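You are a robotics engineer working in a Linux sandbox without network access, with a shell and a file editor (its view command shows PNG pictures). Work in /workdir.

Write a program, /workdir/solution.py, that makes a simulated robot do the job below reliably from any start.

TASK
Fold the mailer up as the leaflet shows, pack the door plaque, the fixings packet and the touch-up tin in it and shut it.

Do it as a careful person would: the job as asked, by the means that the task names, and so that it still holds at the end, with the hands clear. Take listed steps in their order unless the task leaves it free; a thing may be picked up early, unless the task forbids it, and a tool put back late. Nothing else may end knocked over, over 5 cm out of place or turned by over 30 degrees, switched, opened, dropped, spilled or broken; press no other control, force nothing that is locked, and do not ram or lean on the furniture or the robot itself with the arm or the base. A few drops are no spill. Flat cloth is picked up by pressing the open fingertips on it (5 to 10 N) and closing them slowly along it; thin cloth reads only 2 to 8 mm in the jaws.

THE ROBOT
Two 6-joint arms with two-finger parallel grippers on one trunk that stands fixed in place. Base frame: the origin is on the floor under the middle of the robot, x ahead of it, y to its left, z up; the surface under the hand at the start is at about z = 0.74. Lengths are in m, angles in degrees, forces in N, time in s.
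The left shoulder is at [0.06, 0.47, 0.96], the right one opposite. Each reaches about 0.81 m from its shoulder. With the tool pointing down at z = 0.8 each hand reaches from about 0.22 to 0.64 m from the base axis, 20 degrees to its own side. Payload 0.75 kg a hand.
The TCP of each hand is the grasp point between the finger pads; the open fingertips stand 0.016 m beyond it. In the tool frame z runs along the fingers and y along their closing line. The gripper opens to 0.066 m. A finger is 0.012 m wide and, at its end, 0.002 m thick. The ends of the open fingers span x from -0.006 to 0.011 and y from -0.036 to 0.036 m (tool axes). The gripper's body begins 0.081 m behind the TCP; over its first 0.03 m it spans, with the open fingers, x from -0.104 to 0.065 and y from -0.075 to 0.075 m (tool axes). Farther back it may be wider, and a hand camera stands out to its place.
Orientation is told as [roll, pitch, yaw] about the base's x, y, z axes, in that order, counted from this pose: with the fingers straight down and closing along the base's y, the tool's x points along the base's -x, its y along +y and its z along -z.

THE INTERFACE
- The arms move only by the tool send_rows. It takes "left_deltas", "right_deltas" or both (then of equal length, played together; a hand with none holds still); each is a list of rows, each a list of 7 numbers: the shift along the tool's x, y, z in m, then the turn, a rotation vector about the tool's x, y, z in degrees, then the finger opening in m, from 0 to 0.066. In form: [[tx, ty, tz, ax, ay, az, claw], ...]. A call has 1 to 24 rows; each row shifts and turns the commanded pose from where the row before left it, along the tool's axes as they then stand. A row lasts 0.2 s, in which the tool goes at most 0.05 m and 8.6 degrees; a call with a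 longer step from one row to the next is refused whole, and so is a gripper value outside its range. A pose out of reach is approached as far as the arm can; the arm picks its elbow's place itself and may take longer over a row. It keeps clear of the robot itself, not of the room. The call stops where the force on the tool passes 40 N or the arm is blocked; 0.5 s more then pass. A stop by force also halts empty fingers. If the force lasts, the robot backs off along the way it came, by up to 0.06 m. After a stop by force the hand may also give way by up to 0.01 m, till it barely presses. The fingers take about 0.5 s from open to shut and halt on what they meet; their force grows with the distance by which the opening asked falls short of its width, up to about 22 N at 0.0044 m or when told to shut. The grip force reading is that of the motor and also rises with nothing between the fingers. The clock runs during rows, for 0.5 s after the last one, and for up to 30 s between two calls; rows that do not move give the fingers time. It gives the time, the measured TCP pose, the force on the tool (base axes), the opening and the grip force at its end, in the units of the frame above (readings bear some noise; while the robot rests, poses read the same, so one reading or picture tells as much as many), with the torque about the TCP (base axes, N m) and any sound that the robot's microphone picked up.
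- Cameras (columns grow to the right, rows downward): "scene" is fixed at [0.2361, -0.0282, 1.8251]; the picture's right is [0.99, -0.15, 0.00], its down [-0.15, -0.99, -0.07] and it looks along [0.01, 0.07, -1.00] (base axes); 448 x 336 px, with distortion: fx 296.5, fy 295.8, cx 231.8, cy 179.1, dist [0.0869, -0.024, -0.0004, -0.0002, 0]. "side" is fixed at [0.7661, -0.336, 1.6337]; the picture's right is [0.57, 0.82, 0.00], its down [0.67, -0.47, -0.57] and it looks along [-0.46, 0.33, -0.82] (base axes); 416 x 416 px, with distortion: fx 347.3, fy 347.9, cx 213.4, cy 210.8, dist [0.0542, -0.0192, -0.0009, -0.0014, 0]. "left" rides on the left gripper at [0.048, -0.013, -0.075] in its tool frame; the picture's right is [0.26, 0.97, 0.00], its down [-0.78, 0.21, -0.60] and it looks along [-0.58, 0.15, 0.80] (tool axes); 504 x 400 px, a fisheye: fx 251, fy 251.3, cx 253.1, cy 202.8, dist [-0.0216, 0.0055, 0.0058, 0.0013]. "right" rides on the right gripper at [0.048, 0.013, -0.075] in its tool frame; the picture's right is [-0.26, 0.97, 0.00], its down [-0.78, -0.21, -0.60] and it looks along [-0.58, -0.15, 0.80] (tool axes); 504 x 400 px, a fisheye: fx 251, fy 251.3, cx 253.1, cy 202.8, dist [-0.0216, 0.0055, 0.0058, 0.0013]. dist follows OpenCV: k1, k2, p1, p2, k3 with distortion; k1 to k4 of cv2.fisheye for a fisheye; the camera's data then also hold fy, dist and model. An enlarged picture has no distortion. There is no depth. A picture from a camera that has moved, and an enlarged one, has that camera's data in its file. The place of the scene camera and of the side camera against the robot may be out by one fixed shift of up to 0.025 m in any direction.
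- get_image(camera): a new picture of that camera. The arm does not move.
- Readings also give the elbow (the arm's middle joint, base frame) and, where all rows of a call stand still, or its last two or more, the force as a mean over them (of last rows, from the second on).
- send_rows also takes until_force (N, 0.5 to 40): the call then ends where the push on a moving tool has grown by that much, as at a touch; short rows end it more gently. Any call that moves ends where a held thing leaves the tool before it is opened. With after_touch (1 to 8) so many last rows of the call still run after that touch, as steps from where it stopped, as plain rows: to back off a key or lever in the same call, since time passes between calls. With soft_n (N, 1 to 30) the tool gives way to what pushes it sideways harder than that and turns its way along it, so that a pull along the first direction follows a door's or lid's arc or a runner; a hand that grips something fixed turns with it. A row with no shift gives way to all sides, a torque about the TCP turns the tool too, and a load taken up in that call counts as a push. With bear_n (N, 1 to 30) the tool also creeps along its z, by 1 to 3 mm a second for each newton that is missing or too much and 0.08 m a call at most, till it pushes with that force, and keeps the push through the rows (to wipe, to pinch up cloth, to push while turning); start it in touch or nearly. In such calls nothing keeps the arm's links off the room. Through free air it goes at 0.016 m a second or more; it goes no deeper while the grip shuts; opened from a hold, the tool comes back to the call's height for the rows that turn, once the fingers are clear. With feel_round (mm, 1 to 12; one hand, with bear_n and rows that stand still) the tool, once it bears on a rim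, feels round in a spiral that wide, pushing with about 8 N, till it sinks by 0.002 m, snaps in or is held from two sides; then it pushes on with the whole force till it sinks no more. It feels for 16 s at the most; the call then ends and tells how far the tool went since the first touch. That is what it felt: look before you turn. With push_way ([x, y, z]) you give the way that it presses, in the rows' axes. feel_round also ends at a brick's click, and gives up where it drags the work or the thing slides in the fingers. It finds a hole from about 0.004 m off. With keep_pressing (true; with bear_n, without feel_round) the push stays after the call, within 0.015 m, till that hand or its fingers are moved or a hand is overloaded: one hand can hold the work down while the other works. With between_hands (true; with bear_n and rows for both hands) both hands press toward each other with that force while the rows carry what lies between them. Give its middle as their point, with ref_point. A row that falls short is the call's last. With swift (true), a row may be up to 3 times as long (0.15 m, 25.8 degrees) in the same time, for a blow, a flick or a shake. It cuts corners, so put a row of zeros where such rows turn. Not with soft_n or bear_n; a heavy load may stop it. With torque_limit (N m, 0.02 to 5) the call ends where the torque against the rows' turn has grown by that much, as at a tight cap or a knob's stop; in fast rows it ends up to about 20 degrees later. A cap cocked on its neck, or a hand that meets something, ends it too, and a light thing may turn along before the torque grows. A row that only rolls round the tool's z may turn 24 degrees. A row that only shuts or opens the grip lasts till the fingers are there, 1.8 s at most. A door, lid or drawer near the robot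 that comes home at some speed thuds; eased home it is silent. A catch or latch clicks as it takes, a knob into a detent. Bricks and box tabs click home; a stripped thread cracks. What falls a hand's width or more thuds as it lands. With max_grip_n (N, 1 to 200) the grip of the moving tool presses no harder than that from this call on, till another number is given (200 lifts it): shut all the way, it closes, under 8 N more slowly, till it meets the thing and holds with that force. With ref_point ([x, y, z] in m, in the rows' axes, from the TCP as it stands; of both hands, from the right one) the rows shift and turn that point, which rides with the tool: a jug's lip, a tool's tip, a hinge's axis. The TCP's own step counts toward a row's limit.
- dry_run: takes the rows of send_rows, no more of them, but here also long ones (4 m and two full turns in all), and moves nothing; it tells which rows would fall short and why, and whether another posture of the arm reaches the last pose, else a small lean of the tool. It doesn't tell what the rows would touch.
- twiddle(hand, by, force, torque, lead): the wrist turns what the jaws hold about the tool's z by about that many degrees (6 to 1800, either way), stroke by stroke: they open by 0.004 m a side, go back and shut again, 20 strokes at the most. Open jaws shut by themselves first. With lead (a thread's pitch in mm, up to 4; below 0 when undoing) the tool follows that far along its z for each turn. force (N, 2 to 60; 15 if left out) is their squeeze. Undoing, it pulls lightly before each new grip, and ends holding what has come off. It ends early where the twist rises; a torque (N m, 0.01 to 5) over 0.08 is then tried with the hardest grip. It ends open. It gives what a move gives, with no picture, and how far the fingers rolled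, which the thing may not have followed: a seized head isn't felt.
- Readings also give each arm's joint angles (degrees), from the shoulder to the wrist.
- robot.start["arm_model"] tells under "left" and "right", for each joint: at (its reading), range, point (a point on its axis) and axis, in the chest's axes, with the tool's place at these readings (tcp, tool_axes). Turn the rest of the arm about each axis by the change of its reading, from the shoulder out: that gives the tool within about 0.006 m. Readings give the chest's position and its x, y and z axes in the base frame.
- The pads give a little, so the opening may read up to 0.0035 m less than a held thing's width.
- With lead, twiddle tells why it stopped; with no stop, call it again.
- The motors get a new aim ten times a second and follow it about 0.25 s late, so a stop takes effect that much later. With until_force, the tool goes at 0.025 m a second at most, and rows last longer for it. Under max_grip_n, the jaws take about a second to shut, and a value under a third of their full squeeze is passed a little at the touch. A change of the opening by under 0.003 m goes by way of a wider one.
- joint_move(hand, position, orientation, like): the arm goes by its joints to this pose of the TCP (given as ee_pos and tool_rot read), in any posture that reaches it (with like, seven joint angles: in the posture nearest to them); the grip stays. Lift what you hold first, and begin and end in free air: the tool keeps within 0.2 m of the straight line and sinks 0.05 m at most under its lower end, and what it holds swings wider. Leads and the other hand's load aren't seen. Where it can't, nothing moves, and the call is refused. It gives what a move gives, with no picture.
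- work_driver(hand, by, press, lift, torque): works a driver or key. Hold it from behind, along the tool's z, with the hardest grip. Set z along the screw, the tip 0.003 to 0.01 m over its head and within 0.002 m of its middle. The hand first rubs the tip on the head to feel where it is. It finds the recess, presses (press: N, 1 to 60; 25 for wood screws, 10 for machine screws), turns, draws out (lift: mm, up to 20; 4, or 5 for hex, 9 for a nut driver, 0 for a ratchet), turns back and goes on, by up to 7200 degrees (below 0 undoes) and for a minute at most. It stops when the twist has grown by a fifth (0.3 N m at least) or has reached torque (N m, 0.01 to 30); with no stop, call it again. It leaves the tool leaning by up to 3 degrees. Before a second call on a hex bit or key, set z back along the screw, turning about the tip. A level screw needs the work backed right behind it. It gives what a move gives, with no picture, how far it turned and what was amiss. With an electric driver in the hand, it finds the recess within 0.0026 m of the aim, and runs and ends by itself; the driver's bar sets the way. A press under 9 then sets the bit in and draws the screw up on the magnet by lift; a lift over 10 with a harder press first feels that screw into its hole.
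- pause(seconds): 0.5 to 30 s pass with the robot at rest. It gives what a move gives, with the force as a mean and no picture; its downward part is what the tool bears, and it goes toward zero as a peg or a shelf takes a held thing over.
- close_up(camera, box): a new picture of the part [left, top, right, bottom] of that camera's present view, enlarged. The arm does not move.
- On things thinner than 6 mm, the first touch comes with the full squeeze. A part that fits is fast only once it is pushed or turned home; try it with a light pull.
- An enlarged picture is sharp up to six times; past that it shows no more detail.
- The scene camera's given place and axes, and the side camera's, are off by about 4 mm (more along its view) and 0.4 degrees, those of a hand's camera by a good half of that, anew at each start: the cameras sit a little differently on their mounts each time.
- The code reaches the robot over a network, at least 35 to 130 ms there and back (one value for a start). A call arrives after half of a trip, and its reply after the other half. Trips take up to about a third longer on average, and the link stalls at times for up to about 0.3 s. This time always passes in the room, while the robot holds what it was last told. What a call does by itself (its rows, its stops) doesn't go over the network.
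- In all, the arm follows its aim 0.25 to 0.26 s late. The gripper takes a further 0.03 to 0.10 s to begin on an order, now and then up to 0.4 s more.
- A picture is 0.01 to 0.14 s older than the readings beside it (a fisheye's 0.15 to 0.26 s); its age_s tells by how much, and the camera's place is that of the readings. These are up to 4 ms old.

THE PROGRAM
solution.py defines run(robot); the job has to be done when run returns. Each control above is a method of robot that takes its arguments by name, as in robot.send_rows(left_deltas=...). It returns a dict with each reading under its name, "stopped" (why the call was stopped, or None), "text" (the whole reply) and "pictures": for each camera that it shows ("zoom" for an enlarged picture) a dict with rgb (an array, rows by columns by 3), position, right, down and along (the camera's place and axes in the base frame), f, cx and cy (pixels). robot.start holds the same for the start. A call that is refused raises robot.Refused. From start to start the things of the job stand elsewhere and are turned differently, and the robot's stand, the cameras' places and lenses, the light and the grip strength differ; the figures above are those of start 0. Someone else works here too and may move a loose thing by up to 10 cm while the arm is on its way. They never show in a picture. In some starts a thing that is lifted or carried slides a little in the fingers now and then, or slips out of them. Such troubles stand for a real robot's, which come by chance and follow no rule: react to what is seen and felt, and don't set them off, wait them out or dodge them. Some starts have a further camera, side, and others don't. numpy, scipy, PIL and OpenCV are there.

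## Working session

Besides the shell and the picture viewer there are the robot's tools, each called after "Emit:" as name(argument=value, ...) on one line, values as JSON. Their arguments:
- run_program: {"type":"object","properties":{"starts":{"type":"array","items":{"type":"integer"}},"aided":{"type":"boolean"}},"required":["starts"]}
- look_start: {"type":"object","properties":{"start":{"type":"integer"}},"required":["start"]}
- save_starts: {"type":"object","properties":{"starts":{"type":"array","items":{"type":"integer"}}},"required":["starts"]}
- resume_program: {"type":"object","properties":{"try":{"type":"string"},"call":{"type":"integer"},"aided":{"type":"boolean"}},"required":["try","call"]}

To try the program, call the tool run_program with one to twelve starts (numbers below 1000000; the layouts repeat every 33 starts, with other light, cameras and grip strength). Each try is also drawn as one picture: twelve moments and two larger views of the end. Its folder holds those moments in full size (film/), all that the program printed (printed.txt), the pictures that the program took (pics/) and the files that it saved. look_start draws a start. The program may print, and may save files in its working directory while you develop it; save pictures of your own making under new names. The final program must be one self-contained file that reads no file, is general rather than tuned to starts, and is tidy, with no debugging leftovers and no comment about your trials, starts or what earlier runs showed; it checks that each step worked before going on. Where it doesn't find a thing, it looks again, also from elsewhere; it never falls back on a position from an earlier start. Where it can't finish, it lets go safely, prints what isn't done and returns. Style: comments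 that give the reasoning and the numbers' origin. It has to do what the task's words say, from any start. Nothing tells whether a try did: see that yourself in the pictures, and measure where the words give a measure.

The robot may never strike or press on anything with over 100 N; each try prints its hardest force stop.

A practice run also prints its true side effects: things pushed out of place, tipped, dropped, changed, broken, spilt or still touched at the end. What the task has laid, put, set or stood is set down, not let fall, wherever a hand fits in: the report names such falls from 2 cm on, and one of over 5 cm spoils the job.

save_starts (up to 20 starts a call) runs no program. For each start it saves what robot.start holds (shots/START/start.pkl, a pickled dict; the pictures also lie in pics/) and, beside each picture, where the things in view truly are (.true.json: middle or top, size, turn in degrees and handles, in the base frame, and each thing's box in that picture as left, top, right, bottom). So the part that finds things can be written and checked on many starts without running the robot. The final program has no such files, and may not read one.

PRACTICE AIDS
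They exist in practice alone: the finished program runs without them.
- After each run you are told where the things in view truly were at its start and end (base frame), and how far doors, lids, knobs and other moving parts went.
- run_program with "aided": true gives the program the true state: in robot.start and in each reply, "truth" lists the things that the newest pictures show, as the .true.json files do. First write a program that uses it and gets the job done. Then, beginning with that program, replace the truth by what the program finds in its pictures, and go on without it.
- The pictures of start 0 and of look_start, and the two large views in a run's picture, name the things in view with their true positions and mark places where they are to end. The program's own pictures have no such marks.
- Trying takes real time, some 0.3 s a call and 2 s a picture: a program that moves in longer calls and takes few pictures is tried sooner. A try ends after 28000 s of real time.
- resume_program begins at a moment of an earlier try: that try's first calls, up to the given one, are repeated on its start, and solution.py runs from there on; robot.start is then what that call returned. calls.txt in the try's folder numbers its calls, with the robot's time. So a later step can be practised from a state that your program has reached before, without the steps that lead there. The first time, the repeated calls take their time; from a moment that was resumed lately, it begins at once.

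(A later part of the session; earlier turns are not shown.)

```bash
cd /workdir; sed -n 380,740p src/p5_job.py
```

```text
            self.move({"right": [wing_end(0, 9, z=4), wing_end(0, 8, z=0), wing_end(0, 8, up=-3, z=0), None]}, step=0.004)
            self.move({"right": [wing_end(0, -2, 9, -3, z=0), None]}, step=0.004)
            self.move({"right": [wing_end(a, -2, 9, a / 14) for a in (0, 7, 14, 21, 27)]})
            self.move({"right": [wing_end(a, -2, a / 4, a / 28) for a in (21, 15)] + [wing_end(12, 12)]})
            if self.bent_to({"right wing": (9, 5)}) > 6:
                return
        raise Trouble("the wing does not come off the table")

    def lift_back(self):
        """Slip a finger under the wing and lift the lid and the back wall, far enough for the hand to fork the wall."""
        def under(a, most=0):
            return wing_edge(a, -deep, 38, depth=-3, up=moment(0.4, a, most) / 145)

        self.move({"left": [lid_tip(6), lid_tip(30), floor_tip(30), floor_tip(12)],
                   "right": [wing_end(12, 14, z=35), wing_edge(0, 14, 25, z=30), wing_edge(0, 12, 35, z=20)]}, free=True)
        self.body.settle("left")
        self.move({"left": [floor_tip(6), floor_tip(6, 14), None]}, step=0.003)
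        for deep in (9, 11, 13, 15):        # the finger is steep, so the edge holds on it only while it presses
            self.move({"right": [wing_edge(0, 14, 35, z=20), wing_edge(0, 12, 35, z=10)]}, free=True)
            self.body.settle("right")
            self.move({"right": [wing_edge(0, 9, 35, z=1), wing_edge(0, 9, 35, -3, z=1), None, wing_edge(0, -deep, 35, -2, z=1), None]}, step=0.006)
            self.move({"right": [under(a) for a in range(4, 71, 4)] + [None] * 10})
            self.move({"right": [under(a, 70) for a in range(66, 33, -4)] + [wing_edge(33, 25, 38, depth=-8), wing_edge(36, 50, 34)]})
            if self.bent_to({"back": (23, 7), "lid": (2, 5), "right wing": (10, 5)}) > 16:
                return
            self.move({"right": [wing_edge(18, 35, 35)]})
        raise Trouble("the back wall does not come off the table")

    def pinch_back(self):
        rest = self.angle["back"]
        self.travel({"right": [way((190, 140, 130), leaning(20, 30)[0], -EX, 36), back_fork(rest, 165, 95, 30)]})
        self.move({"right": [back_fork(rest, 125, 80, -6), back_fork(rest, 112, 76, -9)]}, free=True)
        self.body.settle("right")
        self.move({"right": [back_fork(rest, 76, 57, -9), None]}, step=0.008)
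        self.move({"right": [back_fork(a, load=1) for a in np.linspace(rest, 62, 11)[1:]]
                   + [back_fork(62, grip=g, load=1) for g in (30, 24, 18, 12, 6)]
                   + [shut(back_fork(62, grip=3, load=1)), None, None, back_pinch(58)]})
        self.expect({"back": (57, 4), "lid": (-5, 9), "right wing": (4, 7)}, 44, 72)
        if self.arm["right"].opening < 0.001:
            raise Trouble("the fingers missed the back wall")

    # ---- the front wall

    def carry_forward(self):
        """With the lid up the mailer fits farther out, where a hand has room in front of it."""
        self.move({"left": [floor_tip(6), floor_tip(50), way((-30, 0, 90), *leaning(29, 186, 35))]})
        self.move({"right": self.towards(self.WALL_SPOT, shifted(back_pinch(58), 0, 0, 3), 0.012) + [back_pinch(61, 3), None]})
        self.look({"back": (61, 4)}, loose=0.008)

    def crease_front(self):
        """Pin the front wall and tip the floor up against it, so that the wall then stands off the table."""
        def tipped(pitch):
            return back_pinch(np.interp(pitch, [0, 25, 60], [61, 66, 96]), pitch=pitch)

        self.move({"left": [front_tip(60), front_tip(30), front_tip(14)]}, free=True)
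        self.move({"left": [front_tip(7), front_tip(7, 14), None]}, step=0.003)
        self.move({"right": [pushing(tipped(a), np.array([0, -sin(a), cos(a)]) * moment(WALL, a) / 130) for a in range(4, 61, 4)] + [None] * 8})
        self.move({"left": [front_tip(7), front_tip(30), way((-70, -100, 100), *leaning(29, 186, 35))],
                   "right": [back_pinch(90, pitch=54)]}, step=0.015)
        self.move({"right": [tipped(a) for a in range(50, -1, -5)] + [back_pinch(62, 4), back_pinch(62, 8), None]})
        self.expect({"front": (30, 8), "back": (62, 4)}, 18, 50)

    def raise_front(self):
        """Bend the front wall to 151 degrees so that it rests upright, and raise the back wall meanwhile."""
        def raised(a):
            return pushing(back_pinch(a), 0.6 * back_fork(a, load=1).push - 10 * EZ)

        rest = self.angle["front"]
        behind = front_finger(rest)
        self.move({"left": [shifted(behind, 0, -10, 60), shifted(behind, 0, -10, 0)]}, free=True)
        self.move({"left": [front_finger(a) for a in np.linspace(rest, 151, 21)] + [None] * 2})
        self.body.pause(4)
        self.move({"left": [front_finger(a, 153) for a in (146, 138, 130)]})
        self.move({"right": [raised(a) for a in np.linspace(68, 92, 6)] + [back_pinch(92, 14)] + [None] * 5})
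        free = front_finger(88, 153, gap=8)
        self.move({"left": [front_finger(a, 153) for a in np.linspace(122, 92, 5)] + [free, shifted(free, -20, 0, 50)]})
        self.travel({"left": [way((-120, -70, 140), *leaning(25, 190, 50), 40), ear_flap("left", "front", 86).at(100, 50, -10, 40)]})
        self.expect({"front": (86, 4), "back": (88, 5), "left front ear": (-15, 6), "right front ear": (-15, 6)}, 76, 100)
        if self.angle["back"] < 84:     # the mailer slid away under the push
            self.move({"right": [back_pinch(92, 14), None]})
            self.look({"back": (87, 4)})

    # ---- ears and side walls

    def fold_ear(self, hand, wall, via=None):
        """Bend an ear to 156 degrees, so that it rests square to its wall."""
        name, most = f"{hand} {wall} ear", 156
        for again in range(4):
            if again:
                self.put_back(hand)
            # The front ears met the floor when their wall was bent over, and stand up to 20 degrees outward.
            flap, start = ear_flap(hand, wall, self.angle[wall]), -18 if wall == "front" else 0
            behind = 49 * sin(start) - 18
            if via is not None:
                self.travel({hand: via + [flap.at(100, 50, -10, 40)]})
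            with self.guarded(hand):
                self.move({hand: [flap.at(95, 40, -10, 40), flap.at(70, 15, behind - 2, 40), flap.at(40, flap.climb(start), behind, 40)]})
                self.body.settle(hand)
                self.move({hand: [flap.bent(a) for a in (*np.linspace(start - 5, 40, 10), 50, 60, 70, 80, 88)]})
                if flap.free_wall:      # far from the holding hand, this push turns the mailer by some degrees
                    self.look({name: (86, 6)})
                self.move({hand: [flap.bent(a) for a in (*range(96, 127, 6), 134, 142, 150, most)] + [None] * 2})
                self.body.pause(2)
                self.move({hand: [flap.bent(a, 0) for a in (150, 138, 126, 114, 102, 90)]})
                if flap.free_wall:      # the ear has bent its wall outward; the outer finger bends it back
                    back, forth = (flap.at(-12, 12, inward, 66) for inward in (60, 69))
                    self.move({hand: [flap.at(10, 5, 44, 60), flap.at(10, 12, 59, 66), back, forth] + [None] * 8 + [back, flap.at(12, 15, 58, 66)]})
                self.move({hand: [flap.at(35, 15, 39, 50)]})
            self.move({hand: [flap.at(80, 45, 20, 50)]})
            if self.bent_to({name: (88, 8)}) > 82:
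                return
            via, most = None, most + 3 * (self.angle[name] > 72)
        raise Trouble(f"the {name} does not stay folded in")

    def put_back(self, hand):
        """After a stroke of this hand has failed, the other takes the mailer back to where that stroke has room."""
        if hand == "right":
            return self.slide(self.RIGHT_SPOT)
        x, y, yaw = self.WALL_SPOT
        self.move({"right": [back_pinch(84, 2)]})
        self.move({"right": self.towards((x - 0.012, y, yaw), back_pinch(84, 2), 0.008) + [back_pinch(92, 14), None]})
        self.look({"back": (88, 4)}, loose=0.008)

    def hook_side(self, hand, lift, lower, Y):
        """The other hand lifts the mailer, a finger goes under the side wall, and the mailer is set down again."""
        def finger(X, z, lean=46):
            return side_finger(hand, X, z, lean, 0, Y)

        other = HANDS[hand == "left"]
        self.move({other: lift, hand: [finger(230, 110, 40), finger(245, 50, 44), finger(243, 8), None]}, free=True)
        self.move({hand: [finger(220, 5), None]}, step=0.008)
        self.move({other: lower, hand: [finger(218, 7), side_push(hand, 14, 8, 46, 0, Y), None, None]})
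        self.expect({f"{hand} outer": (11, 5), f"{hand} top": (6, 3), f"{hand} inner": (6, 3)}, 5, 30)

    def roll_side(self, hand, Y):
        """Raise the outer wall and roll the inner wall over the ears, all in one sweep of one finger."""
        rise = zip((22, 30, 38, 46, 54, 62, 69, 75, 81, 86, 90), (10, 14, 18, 24, 30, 38, 46, 55, 65, 76, 90),
                   (46, 46, 46, 46, 46, 46, 45, 42, 38, 32, 28), (0, 0, 0, 0, 10, 25, 40, 50, 52, 52, 50),
                   (*np.linspace(Y, -27, 8), -25, -24, -22), (0, 0, 0, 0, 0, 1, 3, 6, 9, 13, 15))
        over = [side_roll(hand, *a) for a in ((105, 35, 22), (120, 37, 16), (135, 39, 10))]
        down = [side_roll(hand, *a) for a in ((147, 39, 6), (158, 38, 3), (168, 36, 0))]
        self.move({hand: [side_push(hand, *a) for a in rise] + over + [None]})
        self.move({hand: down + [side_pinch(hand, 14, z=34, Y=-15, forward=19), None]})
        self.look({f"{hand} outer": (90, 3), f"{hand} top": (72, 8), f"{hand} inner": (108, 8)})

    def click_side(self, hand):
        """Pinch the rolled wall and rock it under 20 N till its tabs click into the floor's slots."""
        def pinch(grip, down=0, **options):
            return side_pinch(hand, grip, down, **{"Y": 2, "forward": 24, **options})

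        clicks = self.body.clicks
        for rocked in range(20):
            if rocked % 4 == 0:     # the fingers slip down the wall as they rock, so they take it anew
                self.move({hand: ([pinch(0, 4), pinch(14), None] if rocked else [pinch(22, z=32, Y=-10), pinch(22), pinch(14)])
                           + [pinch(0), None, None, pinch(0, 10)]})
                self.look()
            if self.body.clicks == clicks:
                with suppress(Blocked):
                    self.move({hand: [pinch(0, 20, lean=7), pinch(0, 20, lean=-7), None]})
            if self.body.clicks > clicks:
                break
        else:
            raise Trouble(f"the {hand} wall's tabs do not click")
        self.move({hand: [pinch(0, 4), pinch(20), None]})
        self.locked.update({"front": (84.5, 1), f"{hand} outer": (90, 0.7), f"{hand} top": (83, 3), f"{hand} inner": (98, 3),
                            f"{hand} back ear": (90, 0.5), f"{hand} front ear": (90, 0.5)})
        self.look()

    def left_side(self):
        self.fold_ear("left", "front")
        self.fold_ear("left", "back")
        self.hook_side("left", [back_pinch(88, 3), back_pinch(76, pitch=7), back_pinch(70, pitch=24), None],
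                       [back_pinch(76, pitch=8), back_pinch(86, 3), back_pinch(92, 16), None], 20)
        self.roll_side("left", 20)

    def hand_over(self):
        """The finished left wall becomes the handle, and the right hand lets the back wall go."""
        self.click_side("left")
        self.move({"left": [side_pinch("left", 16), side_pinch("left", 0), None, None, side_pinch("left", 0, 12)]})
        self.move({"right": [back_pinch(90, 2), back_fork(88, depth=-8, grip=16), back_fork(86, depth=-14, grip=30),
                             back_fork(86, 160, 112, -14, 30)]})
        self.look({"back": (86, 3)})
        self.slide(self.RIGHT_SPOT)

    def slide(self, spot):
        """The left hand slides the mailer by its wall."""
        held = self.held_at("left")
        self.move({"left": [pushing(held, -EZ)]})
        self.move({"left": self.towards(spot, pushing(held, (0, 0, 0)), 0.008) + [pushing(held, -12 * EZ), None]})
        self.look(loose=0.008)

    def right_side(self):
        self.fold_ear("right", "back", via=[])
        self.fold_ear("right", "front", via=[way((200, 0, 150), *leaning(30, 10, 90), 40)])
        held = self.held_at("left")

        def tipped(degrees, down):
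            return pushing(swung(held, -EY, degrees, -95 * EX), -down * EZ)

        self.hook_side("right", [tipped(0, 4), tipped(8, 2), tipped(14, 2), None], [tipped(7, 2), tipped(0, 4), tipped(0, 10), None], -28)
        self.roll_side("right", -28)
        self.click_side("right")
        self.move({"right": [side_pinch("right", 30, z=100, Y=-30, forward=24)]})

    # ---- the lid's flaps

    def crease_tuck(self):
        """Twist the tuck to about 100 degrees, and pull the lid back meanwhile to make room for packing.

        It must rest at about 45 degrees: only its spring against the front wall holds the lid shut.
        """
        self.slide(self.LID_SPOT)
        lid = self.angle["lid"]
        self.travel({"right": [tuck_fork(lid, 0, 50, off=90)]})
        self.move({"right": [tuck_fork(lid, 0, 50), tuck_fork(lid, 0, 18), tuck_fork(lid, 0, lead=25), None]}, free=True)
        self.move({"right": [tuck_fork(lid + (-48 - lid) * t, 105 * t, lead=42, load=4 * t) for t in np.linspace(0.1, 1, 10)] + [None] * 12})
        self.move({"right": [tuck_fork(-35, 85, lead=36, load=2), tuck_fork(-22, 65, lead=20), tuck_fork(-22, 60, 30, 10),
                             tuck_fork(-22, 60, 50), tuck_fork(-22, 60, 50, off=80)]})
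        self.locked["back"] = (83.2, 0.8)       # it was pulled back as far as its ears let it go
        self.expect({"tuck": (46, 7), "lid": (-20, 6)}, 30, 68)

    def fold_wing(self, hand):
        """Bend a wing to 166 degrees, so that it rests square to the lid and passes inside the wall."""
        def flap(ahead):        # the lid gives way to the push
            return wing_flap(hand, self.angle["lid"] + ahead)

        s = SIDE[hand]
        self.travel({hand: [way((200 * s, 20, 150), *leaning(55, 90 - 85 * s), 40), flap(0).at(100, 10, -18, 40)]})
        for _ in range(4):
            self.move({hand: [flap(0).at(85, 5, -18, 40), flap(0).at(45, 0, -18, 40)]}, free=True)
            self.move({hand: [flap(np.interp(a, [0, 40, 100], [2, 8, 3])).bent(a, 0.5)
                              for a in (*np.linspace(10, 120, 13), 130, 140, 150, 166)] + [None] * 10})
            self.move({hand: [flap(3).bent(a, 0) for a in (150, 135, 120, 105, 90)] + [flap(3).at(35, 10, 42, 50), flap(3).at(90, 15, 25, 50)]})
            if self.bent_to({f"{hand} wing": (93, 6), "lid": (self.angle["lid"] + 1, 4)}) > 84:
                return
        raise Trouble(f"the {hand} wing does not stay folded in")

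    def right_wing(self):
        self.fold_wing("right")
        self.slide(self.PACK_SPOT)
        held = pushing(self.held_at("left"), (0, 0, 0))
        opened = held._replace(grip=0.025)
        self.move({"left": [held, opened, None, shifted(opened, 0, -35, 70), shifted(opened, -100, -35, 90)]})

    def left_wing(self):
        self.travel({"right": [way((190, -30, 150), *leaning(25, -10, 45)), shifted(inside_tip(100), 40, -45, 0)]})
        self.follow_mailer()
        self.move({"right": [shifted(inside_tip(90), 0, -30, 0), inside_tip(40), inside_tip(16)]}, free=True)
        self.move({"right": [inside_tip(6), inside_tip(6, 15), None]}, step=0.003)
        self.look()
        self.fold_wing("left")
        self.move({"right": [inside_tip(8), inside_tip(40), shifted(inside_tip(95), 0, -30, 0), shifted(inside_tip(110), 170, -45, 0)]})
        self.look()

    # ---- shutting

    def look_at_lid(self, *guesses):
        """Fit the mailer from each guess of (lid, tuck) and keep the best: white on white, a wrong one may fit in part."""
        self.travel({h: [watching(h)] for h in HANDS})
        views = [self.view(name, self.surroundings(0.07), self.white.get(name)) for name in ("scene", *HANDS)]
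        fits = []
        for lid, tuck in guesses:
            doubts = self.suppose({"lid": (lid, 8), "tuck": (tuck, 5)})
            fits.append(track(views, search(views[0], self.place, self.angle, 0.05, 8), self.angle, doubts, 0.006))
        self.place, self.angle, *_ = max(fits, key=lambda fit: fit.score)

    def bring_lid_forward(self):
        """Sweep the lid to 60 degrees, so that it rests at about 30. The mailer would slide or tip if it were not held."""
        lid = self.angle["lid"]
        first = over_lid(lid - 5, 108)
        self.travel({"left": [shifted(first, -120, 0, 80), shifted(first, -35, 0, 75)], "right": [shifted(on_wall(100), 40, 0, 0), on_wall(90)]})
        with self.guarded("left"):
            self.move({"left": [shifted(first, 0, 0, 12)], "right": [on_wall(81)]}, free=True)
            self.body.settle(*HANDS)
            self.move({"left": [first], "right": [on_wall(71), on_wall(71, 12), None]}, step=0.004)
            self.move({"left": [over_lid(a, np.interp(a, [10, 60], [100, 104])) for a in np.linspace(lid + 2, 60, 18)] + [None] * 8})
            self.move({"left": [over_lid(a, radius) for a, radius in ((46, 106), (34, 114), (24, 130), (24, 175))]})
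        self.move({"left": [shifted(over_lid(24, 170), -170, 0, 0)], "right": [on_wall(72), on_wall(88), shifted(on_wall(100), 50, 0, 0)]})
        self.look_at_lid((28, 52), (8, 49), (-15, 47))

    def tuck_in(self):
        """Curl the tuck under one fingertip till it slips in behind the front wall, then press the lid down."""
        lid, tuck = self.angle["lid"], self.angle["tuck"]

        def pressed(least, *pose, **options):       # a lid that rests farther forward is never pushed back
            return on_tuck(max(least, lid + 6), *pose, **options)

        above = on_tuck(lid, tuck, 4, 20, 44, 0, gap=20)
        self.travel({"left": [shifted(above, -130, 0, 45), above], "right": [backstop(30, 130), backstop(30, 70)]})
        self.move({"left": [on_tuck(lid, tuck, 4, 20, 44, 0, gap=5)], "right": [backstop(22)]}, free=True)
        self.body.settle(*HANDS)
        # From about 45 degrees on the push turns backward, so the other hand then backs the mailer.
        self.move({"left": [on_tuck(lid + 2, tuck + 4, 4, 20, 44, 0.5), pressed(30, tuck + 9, 4, 30, 41),
                            pressed(36, max(61, tuck + 11), 8, 50, 36), pressed(45, max(68, tuck + 14), 14, 66, 32), None],
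                   "right": [None, backstop(12), backstop(3), backstop(0)]})
        extra = np.zeros(3)
        for pair in (((49, 76, 18), (52, 84, 22)), ((55, 91, 25), (58, 97, 28)), ((62, 99, 30), (65, 99, 31)), ((68, 99, 32), (71, 98, 33))):
            self.move({"left": [pressed(*a, 66, 30, 0.8, extra=extra) for a in pair] + [None]})
            extra = extra - 400 * self.body.error("left") @ self.place.R       # 0.4 N for each mm that the hand is off
        force = self.held_at("left").push

        def hand(tip, pitch, push):
            return closing_hand((24, *tip), pitch, 66, 30, push)

        # The hand pitches back, so that its far finger takes the lid over as the near one leaves the tuck.
        self.move({"left": [hand((-51, 69), 26, force), hand((-51, 70), 20, 0.7 * force - 3 * EZ), hand((-53, 73), 13, (0, 1, -7)), None]})
        self.move({"left": [hand((-56, 76), 5, -9 * EZ), hand((-60, 79), -3, -11 * EZ), hand((-64, 82), -12, -14 * EZ), None, None],
                   "right": [backstop(2), backstop(10)]})
        self.body.pause(3)
        self.move({"left": [hand((-64, z), -12, (0, 0, 0)) for z in (84, 100, 200)] + [shifted(hand((-64, 200), -12, (0, 0, 0)), -150, 0, 0)],
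                   "right": [backstop(22, 60), backstop(30, 140)]})
        self.look_at_lid((96, 82), (55, 56), (32, 52))

    def shut_lid(self):
        self.look_at_lid((self.angle["lid"], self.angle["tuck"]))
        for _ in range(6):
            if self.angle["lid"] < 20:
                self.bring_lid_forward()
            else:
                self.tuck_in()
            if self.angle["lid"] > 88:
                return
        raise Trouble("the lid does not stay shut")

    def give_up(self):
        """Put back what is carried, and take both hands out of the mailer the way their fingers point."""
        for arm in self.arm.values():
            arm.resync()
        if self.carrying and self.holds(self.carrying[0]):
            item, stance, at = self.carrying
            self.body.travel({item.hand: [at.world(grasp(*stance, 90, 0))]}, straight=True)
            self.set_down(item, stance, at, 0, 70)
        for hand in HANDS:
            self.back_out(hand)
        self.stand_back()


STEPS = (("finding the blank", "survey"),
         ("making room", "clear_table drag_blank"),
         ("raising the front and back walls", "pry_wing lift_back pinch_back carry_forward crease_front raise_front"),
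         ("folding the ears and side walls", "left_side hand_over right_side"),
         ("folding the lid's flaps", "crease_tuck right_wing left_wing"),
         ("packing", "pack_items"),
         ("shutting the lid", "shut_lid stand_back"))


def run(robot):
    job = Job(robot)
    for i, (_, steps) in enumerate(STEPS):
        try:
            for step in steps.split():
                getattr(job, step)()
        except (Trouble, robot.Refused) as why:
            print(f"Stopped because {why}. Not done: {'; '.join(what for what, _ in STEPS[i:])}.")
            try:
                job.give_up()
            except (Trouble, robot.Refused) as why:
                print(f"The hands could not be drawn clear: {why}.")
            return
    print("The mailer is folded, packed and shut.")
```

```bash
cd /workdir; cat src/p4_poses.py; cat /tmp/ed1.py
```

```text
# ------------------------------------------------------- hand poses, all in the mailer's own frame
# The leans and contact points were chosen with a model of the gripper so that its body clears the
# card, the table, the robot's stand and the other hand, and the wrist stays away from its straight pose.

# Spring of each crease in N m per radian, from the force it takes to bend it.
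WALL, EAR, SIDE_WALL, INNER_WALL, LID, TUCK, WING = 0.48, 0.16, 0.29, 0.27, 0.44, 0.42, 0.26
# The outermost corners of the gripper's body in the tool's frame: rail, camera and motor.
GRIPPER = np.array([(x, s * y, z) for s in (1, -1) for x, y, z in
                    ((20, 73, -72), (-20, 73, -72), (65, 27, -64), (-104, 23, -84), (-104, 23, -135))]) / 1000
UPRIGHT = 84        # the ears let the front and back wall lean out to this angle


def moment(spring, angle, most=0.0):
    """What holds a crease at an angle, in N mm. It keeps 0.58 of the most that it was bent beyond 5 degrees."""
    return 1000 * max(0.0, spring * np.radians(angle - 0.58 * (max(most, angle, 5) - 5)))


def way(tip, z, y, grip=0.0, finger=0, push=(0, 0, 0)):
    """The waypoint that puts a fingertip (+1 or -1 along y; 0 between them) at `tip`. The grip is in mm."""
    R = frame(z, y)
    return Way(np.array(tip, float) - R @ (1000 * TIP + [0, finger * grip / 2, 0]), R, grip / 1000, np.array(push, float))


def leaning(lean, azimuth, roll=0):
    """Tool z and y of a hand that leans toward an azimuth. With no roll it closes across the lean, camera up."""
    z = -np.array([sin(lean) * cos(azimuth), sin(lean) * sin(azimuth), cos(lean)])
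    return z, turn(z, roll) @ [sin(azimuth), -cos(azimuth), 0]


def shifted(w, *by):
    return w._replace(p=w.p + by, push=np.zeros(3))


def pushing(w, force):
    return w._replace(push=np.array(force, float))


def shut(w):
    return w._replace(grip=0.0)


def swung(w, axis, degrees, about):
    Q = turn(axis, degrees)
    return w._replace(p=about + Q @ (w.p - about), R=Q @ w.R)


def drag_tip(hand, Y, z, force=0):
    """Shut fingers on a flat side wall."""
    s = SIDE[hand]
    return way((110 * s, Y, z), leaning(15, 90 - 90 * s)[0], -EX, push=(0, 0, -force))


def floor_tip(z, force=0):
    """The left hand pins the floor next to the back wall's crease."""
    return way((54, 38, z), leaning(30, 215)[0], (-0.6, 0.8, 0), push=(0, 0, -force))


def lid_tip(z, force=0):
    """The left hand pins the lid, in line with the push on the right wing."""
    return way((-50, 176, z), *leaning(30, 215), push=(0, 0, -force))


def wing_end(wing, gap, dig=0, up=0, z=None):
    """A right fingertip `gap` off the outer edge of the right wing; it pushes `dig` N into that edge."""
    Q = turn(-EY, wing)
    tip = Q @ [55.3 + gap, 0, -1] + [82, 179, 1.5]
    tip[2] = tip[2] if z is None else z
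    return way(tip, leaning(10, 0)[0], -EX, 40, -1, Q @ [-dig, 0, up])


def wing_edge(back, gap, lean, up=0, z=None, depth=-1):
    """A right fingertip `gap` off the slanting rear edge of that wing, as the back crease stands at `back`."""
    Q, outward = turn(EX, back), unit([0.348, 0.937, 0])
    tip = Q @ (np.array([110, 152.6, depth]) + gap * outward) + [0, 54, 1.5]
    tip[2] = tip[2] if z is None else z
    return way(tip, leaning(lean, 69.6)[0], -outward, 40, -1, up * Q[:, 2])


def back_fork(back, X=75, r=56, depth=-1.5, grip=36, load=0):
    """The right hand's lower finger under the back wall's right corner, r from its crease."""
    Q = turn(EX, back)
    swing, rise = np.interp(back, [20, 62], [27, 35]), np.interp(back, [15, 28, 40, 50, 62], [25, 20, 10, 3, -2])
    z = -Q @ [cos(swing) * cos(rise), sin(swing) * cos(rise), sin(rise)]
    return way(Q @ [X, r, depth] + [0, 54, 1.5], z, -Q[:, 2], grip, 1, Q[:, 2] * load * moment(WALL, back, 45) / r)


def back_pinch(back, down=0, pitch=0):
    """The same fingers shut on that corner; the floor is tipped up by `pitch` about the front crease."""
    w = shifted(shut(back_fork(back, grip=3)), 0, 108 * (cos(pitch) - 1), 108 * sin(pitch))
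    return pushing(w, (0, 0, -down))


def front_tip(z, force=0):
    """The left hand pins the flat front wall."""
    return way((-25, -91, z), *leaning(29, 186, 35), push=(0, 0, -force))


def front_finger(front, most=0, gap=0):
    """The left hand's near finger behind the front wall; `most` is its largest angle, on the way back."""
    t = np.interp(max(front, most - 25), [40, 110, 155], [0, 0.35, 1])
    pitch = 8 + 16 * t
    Q, face = turn(EX, pitch) @ turn(EY, -5 - 17 * t), pitch + 6       # a finger's inner face slants by 6 degrees
    along, normal = np.array([0, -cos(front), sin(front)]), np.array([0, sin(front), cos(front)])
    if front < 90 - face:       # the wall's edge slides on the finger's face, 11 mm from its end
        tip = 65 * along - 1.5 * normal + [0, 11 * sin(face) - gap, -11 * cos(face)]
    else:                       # the fingertip slides on the wall
        tip = 54 * along - (2 + gap) * normal
    friction = 0 if most else np.interp(front, [40, 70, 110, 130], [0, 0.4, 0.4, 0])
    force = (gap == 0) * moment(WALL, front, max(most, 60)) / 54 * (normal - friction * along)
    return way(tip + [25, -54, 1.5], -Q[:, 2], Q[:, 1], np.interp(max(front, most), [45, 120], [66, 30]), -1, force)


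class Flap:
    """An ear or wing on its crease, for a hand that comes from the side with one finger to push it.

    The other finger ends up behind the wall that carries the flap, so the last of the bend is a pinch.
    """

    def __init__(self, hand, hinge, along, inward, swing, rise, finger, spring, height, levers, free_wall=False):
        self.out, self.hinge, self.along, self.inward = SIDE[hand] * EX, hinge, along, inward
        self.z = inward * sin(rise) - (self.out * cos(swing) + along * sin(swing)) * cos(rise)
        self.finger, self.spring, self.height, self.levers, self.free_wall = finger, spring, height, levers, free_wall

    def at(self, out, higher, inward, grip, push=(0, 0, 0)):
        tip = self.hinge + out * self.out + (self.height + higher) * self.along + inward * self.inward
        return way(tip, self.z, self.finger * self.inward, grip, self.finger, push)

    def climb(self, angle):
        """A free wall would tip inward at first, and the flap's lower edge would catch on the floor. The finger
        climbs meanwhile, so that its friction carries the flap; later on that would bend the wall outward."""
        return self.free_wall * np.interp(angle, [-10, 80, 130], [-14, -2, -4])

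    def bent(self, angle, load=1.0):
        """`load` is the share of the flap's spring that the finger must give toward the inside; 0 on the way back."""
        r = np.interp(angle, [100, 140], self.levers)
        out, inward = r * cos(angle) + 1.5 * sin(angle), r * sin(angle) - 1.5 * cos(angle)
        force = moment(self.spring, angle) / r * np.interp(angle, [100, 130, 150], [1, 0.6, 0.6]) * (load > 0)
        # The other finger passes the wall's edge well clear of it, then comes in to back the wall.
        grip = np.interp(angle, [102, 126], [self.levers[0] + 22, inward + 2])
        return self.at(out, self.climb(angle if load else 130), inward - self.free_wall * np.interp(angle, [90, 130], [0, 3]), grip,
                       force * (load * max(cos(angle), 0) * self.inward - sin(angle) * self.out))


def ear_flap(hand, wall, angle):
    s = 1 if wall == "back" else -1
    along, inward = np.array([0, s * cos(angle), sin(angle)]), np.array([0, -s * sin(angle), cos(angle)])
    swing, rise = (29, -5) if wall == "back" else (40, -9)
    free = (hand, wall) == ("left", "front")        # the other hand or the finished left side holds the others' walls
    return Flap(hand, np.array([SIDE[hand] * 89.9, 54 * s, 1.5]), along, inward, swing, rise, SIDE[hand] * s, EAR, 30,
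                (35, 32) if free else (39, 27.5), free)


def lid_axes(lid, back=UPRIGHT):
    """The lid's crease, and the directions along the lid and out of its inner face."""
    a = back + lid
    return np.array([0, 54 + 65 * cos(back), 1.5 + 65 * sin(back)]), np.array([0, cos(a), sin(a)]), np.array([0, -sin(a), cos(a)])


def wing_flap(hand, lid):
    hinge, along, inward = lid_axes(lid)
    return Flap(hand, hinge + 82 * SIDE[hand] * EX, along, inward, 25, -5, -SIDE[hand], WING, 60, (42, 30.5))


def side_finger(hand, X, z, lean, grip, Y, forward=0, push=(0, 0)):
    """The inner finger's tip on a hand's own side; X, lean and push[0] count outward."""
    s = SIDE[hand]
    Q = turn(EY, s * lean) @ turn(EX, forward)
    return way((s * X, Y, z), -Q[:, 2], -Q[:, 0], grip, s, (s * push[0], 0, push[1]))


def side_chain(outer, rolled, r):
    """A point r along the outside of the inner wall (X, z), and the force there that holds all three creases.

    The two creases of the narrow top share the angle `rolled` evenly.
    """
    d = np.array([[cos(a), sin(a)] for a in (outer, outer + rolled / 2, outer + rolled)])
    first = np.array([93.3, 1.5])
    last = first + 65 * d[0] + 6.9 * d[1]
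    p = last + r * d[2] + 1.5 * np.array([d[2, 1], -d[2, 0]])
    levers = [[-(p - c)[1], (p - c)[0]] for c in (first, last)]
    return p, np.linalg.lstsq(levers, [moment(SIDE_WALL, outer), moment(INNER_WALL, rolled / 2)], rcond=0.15)[0]


def side_push(hand, outer, rolled, lean, grip, Y, forward=0):
    """The finger lifts the side wall: first with its 26 degree outer face under the edge, then with its tip."""
    face = 116 - lean
    if outer + rolled < face:
        edge, force = side_chain(outer, rolled, 65)
        tip = edge - [32 * cos(face) + 1, 32 * sin(face)]
    else:
        tip, force = side_chain(outer, rolled, 33)
    return side_finger(hand, *tip, lean, grip, Y, forward, force)


def side_roll(hand, rolled, r, lean):
    """The inner finger rolls the inner wall down while the outer finger backs the upright outer wall."""
    tip, force = side_chain(90, rolled, r)
    return side_finger(hand, *tip, lean, (95.3 - tip[0]) / cos(lean), -19, 17, (0, min(force[1], 0)))


def side_pinch(hand, grip, down=0, z=30, Y=-6, forward=30, lean=0):
    """The fingers astride a rolled side wall, which is 9 mm thick."""
    gap = max(grip, 9)
    return side_finger(hand, 90.3 - gap / 2, z, lean, gap, Y, forward, (0, -down))._replace(grip=grip / 1000)


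def tuck_fork(lid, tuck, grip=20, lead=0, off=0, load=0):
    """The right hand's fingers astride the tuck's right edge, turned ahead of it by `lead`."""
    hinge, along, inward = lid_axes(lid)
    z = -(cos(85) * EZ + sin(85) * EX)
    tip = hinge + 104.7 * along + 24 * lid_axes(lid + tuck)[1] + 58 * EX - off * z
    return way(tip, z, -lid_axes(lid + tuck + lead)[2], grip, 0, -load * inward)


def inside_tip(z, force=0):
    """The right hand pins the floor of the folded mailer, with its camera between the wings."""
    Q = turn(EX, 14) @ turn(EY, 10)
    return way((12, -2, z), -Q[:, 2], -Q[:, 0], push=(0, 0, -force))


def watching(hand):
    """Beside the folded mailer, where the hand's camera sees the lid edge on against the table."""
    return way((210 * SIDE[hand], 0, 140), *leaning(58, 90 - 95 * SIDE[hand]), 66)


def on_wall(z, force=0):
    """The right hand's shut fingers lie across the top of the right wall, in front of the wing's path."""
    return way((82, -42, z), *leaning(52, -4), push=(0, 0, -force))


def over_lid(lid, radius):
    """The left hand astride the tuck, its far fingertip in the lid's plane and `radius` from the lid's crease."""
    (hinge, along, _), Q = lid_axes(lid), turn(EX, np.interp(lid, [0, 35], [4, -8])) @ turn(EY, -44)
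    return way(hinge + radius * along + 3 * EZ, -Q[:, 2], Q[:, 1], 66, 1)


def closing_hand(tip, pitch, grip, lean, push):
    """The left hand over the lid with its near fingertip at `tip`."""
    Q = turn(EX, pitch) @ turn(EY, -lean)
    return way(tip, -Q[:, 2], Q[:, 1], grip, -1, push)


def on_tuck(lid, tuck, pitch, grip, lean, load=1.0, gap=0, extra=0):
    """That fingertip 47 mm along the tuck, with the force that holds both the tuck's and the lid's crease."""
    (hinge, along, _), (_, onward, inward) = lid_axes(lid), lid_axes(lid + tuck)
    levers = [[-v[2], v[1]] for v in (47 * onward, 104.7 * along + 47 * onward)]
    force = np.linalg.solve(levers, [moment(TUCK, tuck, 82.6), moment(LID, max(lid, 12))])
    w = closing_hand(hinge + 20 * EX + 104.7 * along + 47 * onward - (2 + gap) * inward, pitch, grip, lean, load * np.r_[0, force] + extra)
    corner = 4.7 * w.R[:, 0] * np.sign(w.R[:, 0] @ inward)      # the lower corner of the fingertip touches
    return w._replace(p=w.p - corner)


def backstop(gap, X=28):
    """The right hand's shut fingers behind the back wall."""
    return way((X, 66 + gap, 56), *leaning(55, 24))


def grasp(lean, cant, z, grip):
    """In an item's own frame: fingers across its width, their ends z above its foot + 6 mm."""
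    Q = turn(EX, cant) @ turn(EY, lean)
    return way((0, 0, 6 + z), -Q[:, 2], Q[:, 1], grip)
def sub(f,*pairs):
    f='/workdir/src/'+f; s=open(f).read()
    for a,b in zip(pairs[::2],pairs[1::2]):
        assert s.count(a)==1,(s.count(a),a); s=s.replace(a,b)
    open(f,'w').write(s)
```

```bash
cd /workdir; for s in 22 30 31 33 38 40 41 45 47 50 61 9; do echo "--- $s"; grep -E "^#.*(crease_tuck|fold_wing|left_wing|pack|shut_lid|bring_lid|tuck_in)|FAILED|>>" runs/110_start$s/log.txt | grep -vE "heard: .*click" | cut -c1-170 | tail -22; done
```

```text
--- 22
#4 packet scene [320,-136,167] 0.72 [0.  1.6 4. ]
#7 packet right [321,-136,163] 0.64 [ 1.   1.6 -0.1]
   >> roll_side:1559 359.3 ['stopped in row 7 (right hand): the held thing left the tool; the commanded pose is now the measured one']
#35 crease_tuck:1629 396s moved[1,2,1] err[-0.6 -0.3  0.1] Lbe=90(-6) Rw=-2(+0) lid=-21(-0) tuck=61(+2) sh0.53/120@-21,62
#36 fold_wing:1643 423s moved[1,-2,-1] err[-0.7  0.6  0.4] Lbe=90(-7) Rw=96(-1) lid=-22(-0) sh0.58/93@-22,62
#39 left_wing:1659 445s moved[2,2,-1] err[-0.5 -0.7  0.5] Lbe=89(-7) sh0.53/54
#40 fold_wing:1643 470s moved[1,0,0] err[-0.7  0.1  0.1] Lw=97(-1) sh0.39/22@-23,61
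#41 left_wing:1662 475s moved[1,1,0] err[-0.9  6.5  0. ] Lbe=89(-5) sh0.47/93
#44 pack:1402 508s moved[2,-6,0] err[-1.4  8.   0. ]  sh0.46/60
#45 packet right [497,-358,150] 0.76 [-0.2  3.4  0.1]
#47 pack:1402 536s moved[1,-8,0] err[-0.5  1.8  0.1]  sh0.51/102
#50 pack:1402 571s moved[0,-2,0] err[-0.6  0.5  0.1] Lbe=89(-6) sh0.52/66
#51 shut_lid:1721 577s moved[1,-1,0] err[-0.5 -0.9  0.1] Lbe=89(-6) sh0.48/99@-23,56
#52 bring_lid_forward:1685 594s moved[7,-87,7] err[-1.5  1.1  0. ] Lbe=89(-6) sh0.43/44@0,52 sh0.42/44@-1,52 sh0.43/41@-1,52
#53 bring_lid_forward:1685 612s moved[2,-1,0] err[-1.3 -0.   0.1] Lbe=89(-6) sh0.39/58@4,61 sh0.40/61@3,61 sh0.28/15@3,49
#54 bring_lid_forward:1685 632s moved[1,0,0] err[-1.1 -0.6  0. ] Lbe=89(-6) sh0.37/51@4,61 sh0.38/46@4,61 sh0.38/52@3,61
#55 bring_lid_forward:1685 650s moved[1,1,0] err[-1.2  0.2  0.1] Lbe=89(-7) sh0.37/62@5,61 sh0.27/17@3,51 sh0.25/6@2,46
#56 bring_lid_forward:1685 670s moved[1,0,0] err[-1.3  0.3  0.1] Lbe=89(-7) sh0.37/57@4,61 sh0.37/50@4,61 sh0.28/3@1,49
#57 bring_lid_forward:1685 689s moved[1,0,0] err[-1.4  0.2 -0. ] Lbe=89(-7) sh0.38/44@4,61 sh0.39/50@4,61 sh0.27/-3@2,49
FAILED Trouble('the lid does not stay shut')
--- 30
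#4 packet scene [564,-166,26] 0.81 [1.2 2.4 0.5]
#8 packet right [564,-166,26] 0.81 [0.7 2.4 0.5]
   >> pry_wing:1441 121.1 ['stopped in row 9 (left hand): the force on the tool passed its limit at 40 N (the readings are from after the ']
   >> fold_ear:1532 244.1 ['stopped in row 24 (left hand): the held thing left the tool; the commanded pose is now the measured one']
   >> roll_side:1559 286.3 ['stopped in row 11 (left hand): the held thing left the tool; the commanded pose is now the measured one']
   >> roll_side:1559 369.1 ['stopped in row 11 (right hand): the held thing left the tool; the commanded pose is now the measured one']
#39 crease_tuck:1629 412s moved[0,-2,0] err[ 0.   2.6 -0. ] Li=86(+16) Lt=95(-15) Rw=8(-2) lid=-23(-2) tuck=49(-4) sh0.68/142@-25,45
#40 fold_wing:1643 438s moved[-1,-3,0] err[-0.5  2.2  0.2] TILT1 Li=86(+15) Lt=94(-15) Rw=94(+2) lid=-25(-1) sh0.62/133@-26,46
#43 left_wing:1659 460s moved[-2,1,-1] err[0.5 0.3 0.3] Li=87(+14) sh0.59/96
#44 fold_wing:1643 484s moved[0,0,0] err[-0.2  0.2  0.1] Li=87(+14) Lw=94(-1) sh0.64/94@-24,46
#45 left_wing:1662 490s moved[1,0,0] err[0.5 1.4 0.4] Lt=93(-16) Li=87(+14) sh0.58/93
   >> pick:1320 506.9 ['stopped in row 4 (left hand): the force on the tool passed its limit at 42 N (the readings are from after the ']
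FAILED Trouble('stopped in row 4 (left hand): the force on the tool passed its limit at 42 N (the readings are from after the stop); the commanded pose is now the measure
--- 31
#4 packet scene [406,-234,16] 0.74 [ 1.1  1.6 -0.4]
#7 packet right [405,-234,17] 0.67 [0.1 1.6 0.5]
   >> roll_side:1559 240.9 ['stopped in row 11 (left hand): the held thing left the tool; the commanded pose is now the measured one']
   >> roll_side:1559 325.1 ['stopped in row 8 (right hand): the held thing left the tool; the commanded pose is now the measured one']
#32 crease_tuck:1629 363s moved[0,1,1] err[0.9 0.  0.5] Li=93(+8) Lt=87(-8) Rw=-2(+2) lid=-21(-1) tuck=56(+3) sh0.54/128@-22,59
#33 fold_wing:1643 388s moved[-2,-1,-1] err[0.8 0.2 0.4] TILT1 Li=93(+8) Lt=88(-9) Rw=92(+3) lid=-22(-1) sh0.48/65@-24,56
#36 left_wing:1659 410s moved[-1,6,-1] err[ 0.8 -0.6  0. ] Li=93(+8) sh0.56/72
#37 fold_wing:1643 435s moved[0,0,0] err[ 0.9 -0.5  0. ] Li=93(+7) Lw=97(-1) sh0.52/52@-22,55
#38 left_wing:1662 441s moved[0,1,0] err[ 0.6 -1.2 -0. ] Lt=86(-9) Li=93(+7) sh0.46/66
#41 pack:1402 475s moved[-1,0,0] err[ 0.6 -1.1 -0.2] Lt=86(-10) Li=93(+7) sh0.38/50
#42 packet right [390,-437,59] 0.74 [0.2 0.7 0.3]
#44 pack:1402 505s moved[-1,1,0] err[ 0.6 -0.6 -0.1] Lt=86(-11) Li=93(+7) sh0.42/89
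   >> pack:1393 523.2 ['stopped in row 24 (right hand): the held thing left the tool; the commanded pose is now the measured one']
#50 pack:1402 568s moved[5,-2,2] err[-1.3  0.3 -0.1] Ro=90(-5) Rbe=89(+7) sh0.46/66
#51 shut_lid:1721 573s moved[1,0,0] err[ 0.4 -0.8  0. ] Lt=86(-11) Ro=90(-4) Rbe=89(+10) Li=93(+7) sh0.49/77@-23,55
#52 bring_lid_forward:1685 590s moved[1,-67,3] err[ 0.1  0.3 -0.1] Lt=86(-11) Rbe=89(+11) Li=93(+7) sh0.43/82@29,48 sh0.37/4@22,51 sh0.33/-23@15,46
#53 tuck_in:1718 621s moved[2,1,0] err[ 0.5 -0.1  0.1] Lt=86(-10) Rbe=89(+11) Li=93(+7) sh0.30/51@106,82 sh0.35/-0@54,56 sh0.35/-11@53,52
--- 33
#4 packet scene [470,-231,36] 0.79 [0.5 3.2 2. ]
#7 packet right [469,-232,34] 0.73 [-0.5  1.7 -0.3]
   >> pry_wing:1441 102.4 ['stopped in row 9 (left hand): the force on the tool passed its limit at 40 N (the readings are from after the ']
FAILED Trouble('the left hand cannot reach [0.3 0.2 0.8]')
--- 38
#4 packet scene None 0.00 
#6 packet right [290,-426,59] 0.49 [0.3 0.5 0.6]
#7 packet left None 0.00 
#8 packet scene None 0.00 
#9 packet right [290,-431,63] 0.88 [ 0.3 -4.5  5.5]
FAILED Trouble('the front crease stands at 75 degrees, not 76 to 100')
--- 40
#4 packet scene [269,-335,149] 0.46 [ 1.5  2.8 -1.1]
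#6 packet right [266,-336,150] 0.71 [-1.   1.8  0. ]
FAILED Trouble('the back crease stands at 47 degrees, not 48 to 72')
--- 41
#4 packet scene [578,-380,176] 0.86 [0.9 1.8 1.3]
   >> pry_wing:1441 93.5 ['stopped in row 9 (left hand): the force on the tool passed its limit at 40 N (the readings are from after the ']
   >> click_side:1573 261.8 ['stopped in row 3 (left hand): the force on the tool passed its limit at 40 N (the readings are from after the ']
   >> roll_side:1559 341.0 ['stopped in row 11 (right hand): the held thing left the tool; the commanded pose is now the measured one']
#32 crease_tuck:1629 380s moved[1,0,0] err[-0.4  0.4 -0.3] Li=95(+6) Lt=85(-6) Rw=7(-2) lid=-18(-1) tuck=48(-0) sh0.69/148@-19,48
#33 fold_wing:1643 407s moved[0,-2,0] err[-0.5 -0.1 -0.3] TILT1 Li=95(+6) Lt=86(-7) Rw=96(+2) lid=-19(+0) sh0.63/118@-18,49
#36 left_wing:1659 430s moved[-2,4,0] err[ 0.5 -0.3 -0.2] Li=94(+6) sh0.67/101
#37 fold_wing:1643 455s moved[0,0,0] err[-0.1 -0.5 -0.1] Li=94(+6) Lw=94(+0) sh0.60/66@-18,48
#38 left_wing:1662 461s moved[1,0,0] err[-0.5 -1.1 -0.2] Lt=85(-8) Li=94(+6) sh0.60/93
#41 pack:1402 496s moved[0,-1,1] err[-0.7  0.7 -0.1] Lt=85(-8) Li=95(+6) sh0.53/33
#42 packet right [581,-381,175] 0.73 [4.4 0.8 0.1]
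#44 pack:1402 525s moved[1,-1,0] err[ 0.7 -1.4  0.1] Lt=85(-10) Li=95(+6) sh0.54/120
#47 pack:1402 561s moved[1,1,0] err[-1.   0.4 -0.2] Lt=85(-10) Li=95(+6) sh0.56/96
#48 shut_lid:1721 568s moved[1,0,0] err[-0.5 -1.4  0. ] Lt=85(-10) Li=95(+6) sh0.61/86@-21,50
#49 bring_lid_forward:1685 585s moved[-1,-46,2] err[-0.7 -0.9 -0. ] Lt=85(-10) Li=95(+6) sh0.58/72@15,55 sh0.57/67@14,56 sh0.47/41@13,49
   >> tuck_in:1713 605.6 ['stopped in row 5 (left hand): the force on the tool passed its limit at 40 N (the readings are from after the ']
   >> tuck_in:1713 607.1 ['stopped in row 5 (left hand): the force on the tool passed its limit at 42 N (the readings are from after the ']
   >> tuck_in:1713 608.5 ['stopped in row 4 (left hand): the force on the tool passed its limit at 41 N (the readings are from after the ']
FAILED Trouble('stopped in row 4 (left hand): the force on the tool passed its limit at 41 N (the readings are from after the stop); the commanded pose is now the measure
--- 45
#4 packet scene [492,-368,54] 0.84 [3.5 0.2 1. ]
FAILED Trouble('the front crease stands at 75 degrees, not 76 to 100')
--- 47
#4 packet scene [548,-149,20] 0.81 [3.7 1.  3.2]
#9 packet right [545,-149,17] 0.75 [ 0.7  1.  -0.2]
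FAILED Trouble("the left wall's tabs do not click")
--- 50
#4 packet scene [560,-194,18] 0.73 [-1.3  2.9  5.3]
#7 packet right [563,-195,13] 0.79 [ 1.7  1.9 -0.2]
   >> roll_side:1559 301.0 ['stopped in row 11 (left hand): the held thing left the tool; the commanded pose is now the measured one']
   >> roll_side:1559 302.2 ['stopped in row 2 (left hand): the held thing left the tool; the commanded pose is now the measured one']
   >> roll_side:1559 389.3 ['stopped in row 8 (right hand): the held thing left the tool; the commanded pose is now the measured one']
#42 crease_tuck:1629 432s moved[1,-6,0] err[-0.6  0.5 -0.2] lid=-21(-1) tuck=45(-2) sh0.59/118@-22,43
#43 fold_wing:1643 459s moved[0,-2,0] err[-0.5  0.7  0.1] Rw=95(+0) lid=-23(+0) sh0.60/89@-22,44
#46 left_wing:1659 482s moved[0,3,0] err[ 0.2 -0.2 -0.1] Rfe=89(+7) sh0.60/56
#47 fold_wing:1643 508s moved[0,0,0] err[ 0.  -0.9 -0.1] Rfe=89(+7) Lw=97(+0) sh0.59/38@-22,45
#48 left_wing:1662 514s moved[0,1,0] err[ 0.6 -0.5  0.1] Rfe=89(+7) sh0.56/98
#52 pack:1402 548s moved[-1,1,0] err[ 0.7  0.1 -0.1] Rfe=89(+7) sh0.53/107
#53 packet right [497,-362,150] 0.83 [2.4 0.6 0.2]
#56 pack:1402 579s moved[-1,-1,0] err[ 0.7 -0.2  0. ] Rfe=89(+7) Rbe=89(-7) sh0.54/101
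#60 pack:1402 616s moved[0,-1,0] err[ 0.5  0.7 -0.2] Rfe=89(+10) Rbe=89(-8) sh0.58/99
#61 shut_lid:1721 622s moved[0,-1,0] err[ 0.5 -0.3 -0.1] Lt=82(-5) Rfe=89(+10) Rbe=89(-8) sh0.66/143@-23,46
#62 bring_lid_forward:1685 640s moved[3,-80,4] err[0.4 1.8 0. ] Rbe=89(-7) Lt=82(-5) Rfe=89(+10) sh0.69/84@5,47 sh0.70/121@2,50 sh0.71/127@2,50
#63 bring_lid_forward:1685 658s moved[0,-2,0] err[ 0.5  1.3 -0. ] Rfe=89(+10) Rbe=89(-7) sh0.67/106@5,55 sh0.67/105@5,55 sh0.67/105@4,55
#64 bring_lid_forward:1685 677s moved[0,-1,0] err[ 0.9 -0.3 -0. ] Rfe=89(+10) Rbe=89(-7) sh0.67/100@6,55 sh0.67/105@3,56 sh0.66/105@4,55
#65 bring_lid_forward:1685 696s moved[-1,0,0] err[ 0.5  1.3 -0.2] Rfe=89(+10) sh0.65/95@6,55 sh0.64/91@3,57 sh0.65/90@4,56
#66 bring_lid_forward:1685 714s moved[0,-1,0] err[ 0.5  1.2 -0. ] Rfe=89(+10) sh0.69/104@6,54 sh0.68/111@5,55 sh0.69/112@5,55
#67 bring_lid_forward:1685 733s moved[-1,-1,0] err[ 0.6 -0.1 -0.1] Rbe=89(-7) Rfe=89(+10) sh0.66/96@5,55 sh0.67/98@3,56 sh0.66/96@2,56
FAILED Trouble('the lid does not stay shut')
--- 61
#4 packet scene [444,-286,58] 0.53 [-0.5  5.1 -0.1]
#6 packet right [446,-292,60] 0.86 [ 1.5 -1.4  2.2]
   >> set_aside:1363 39.8 ['stopped in row 3 (left hand): the held thing left the tool; the commanded pose is now the measured one']
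#10 packet right [444,-290,59] 0.65 [-1.   0.6  0.8]
   >> pry_wing:1441 138.6 ['stopped in row 9 (left hand): the force on the tool passed its limit at 40 N (the readings are from after the ']
   >> roll_side:1559 338.3 ['stopped in row 9 (left hand): the held thing left the tool; the commanded pose is now the measured one']
   >> click_side:1573 346.8 ['stopped in row 8 (left hand): the force on the tool passed its limit at 40 N (the readings are from after the ']
FAILED Trouble("the left wall's tabs do not click")
--- 9
#4 packet scene [288,-204,88] 0.31 [ 2.6  0.9 -2. ]
#6 packet right [286,-202,88] 0.64 [ 0.1  2.9 -2. ]
#10 packet right [286,-203,89] 0.77 [ 0.1  1.4 -0.3]
   >> fold_ear:1532 240.2 ['stopped in row 24 (left hand): the held thing left the tool; the commanded pose is now the measured one']
   >> roll_side:1559 282.9 ['stopped in row 11 (left hand): the held thing left the tool; the commanded pose is now the measured one']
   >> roll_side:1559 366.9 ['stopped in row 8 (right hand): the held thing left the tool; the commanded pose is now the measured one']
#38 crease_tuck:1629 404s moved[0,0,0] err[0.6 1.5 0.3] Li=93(+7) Lt=87(-8) Rw=-3(+1) lid=-24(-2) tuck=57(+2) sh0.61/127@-26,58
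#39 fold_wing:1643 431s moved[1,-11,-5] err[-0.1  0.9  0.3] TILT1 Li=92(+8) Lt=88(-9) Rw=20(+1) lid=-9(-5) sh0.57/106@-13,49
#40 fold_wing:1643 443s moved[0,0,1] err[-0.2  0.6  0. ] TILT1 Li=92(+9) Lt=89(-10) Rw=92(+0) lid=-13(-1) sh0.57/123@-15,46
#43 left_wing:1659 465s moved[-2,2,0] err[ 0.3 -0.   0.2] Li=92(+9) sh0.52/56
#44 fold_wing:1643 488s moved[1,0,0] err[0.2 0.2 0.2] Li=92(+8) Lw=92(-2) sh0.67/110@-13,46
#45 left_wing:1662 494s moved[2,2,1] err[-0.   0.5 -0.1] Lt=88(-10) Li=92(+8) sh0.65/170
#48 pack:1402 524s moved[0,-2,0] err[-0.4  0.1 -0.2] Lt=88(-10) Li=92(+8) sh0.64/122
#49 packet right [499,-357,59] 0.79 [-0.5  1.5 -0.3]
#51 pack:1402 551s moved[0,0,0] err[-0.1 -0.2  0. ] Lt=88(-12) Li=92(+8) sh0.61/115
#54 pack:1402 585s moved[5,-2,2] err[-0.2  0.1 -0.1] Lt=88(-12) Li=92(+8) sh0.64/109
#55 shut_lid:1721 591s moved[0,0,0] err[-0.1  0.7 -0. ] Lt=88(-13) Li=92(+8) sh0.66/132@-15,46
#56 bring_lid_forward:1685 608s moved[1,-3,1] err[-0.5  1.1 -0. ] Lt=88(-13) Li=92(+8) sh0.31/44@29,48 sh0.31/39@29,46 sh0.29/27@23,45
#57 tuck_in:1718 640s moved[-2,0,0] err[ 0.1  1.5 -0. ] Lt=88(-12) Li=92(+8) sh0.55/90@101,82 sh0.40/22@30,56 sh0.40/19@29,54
```

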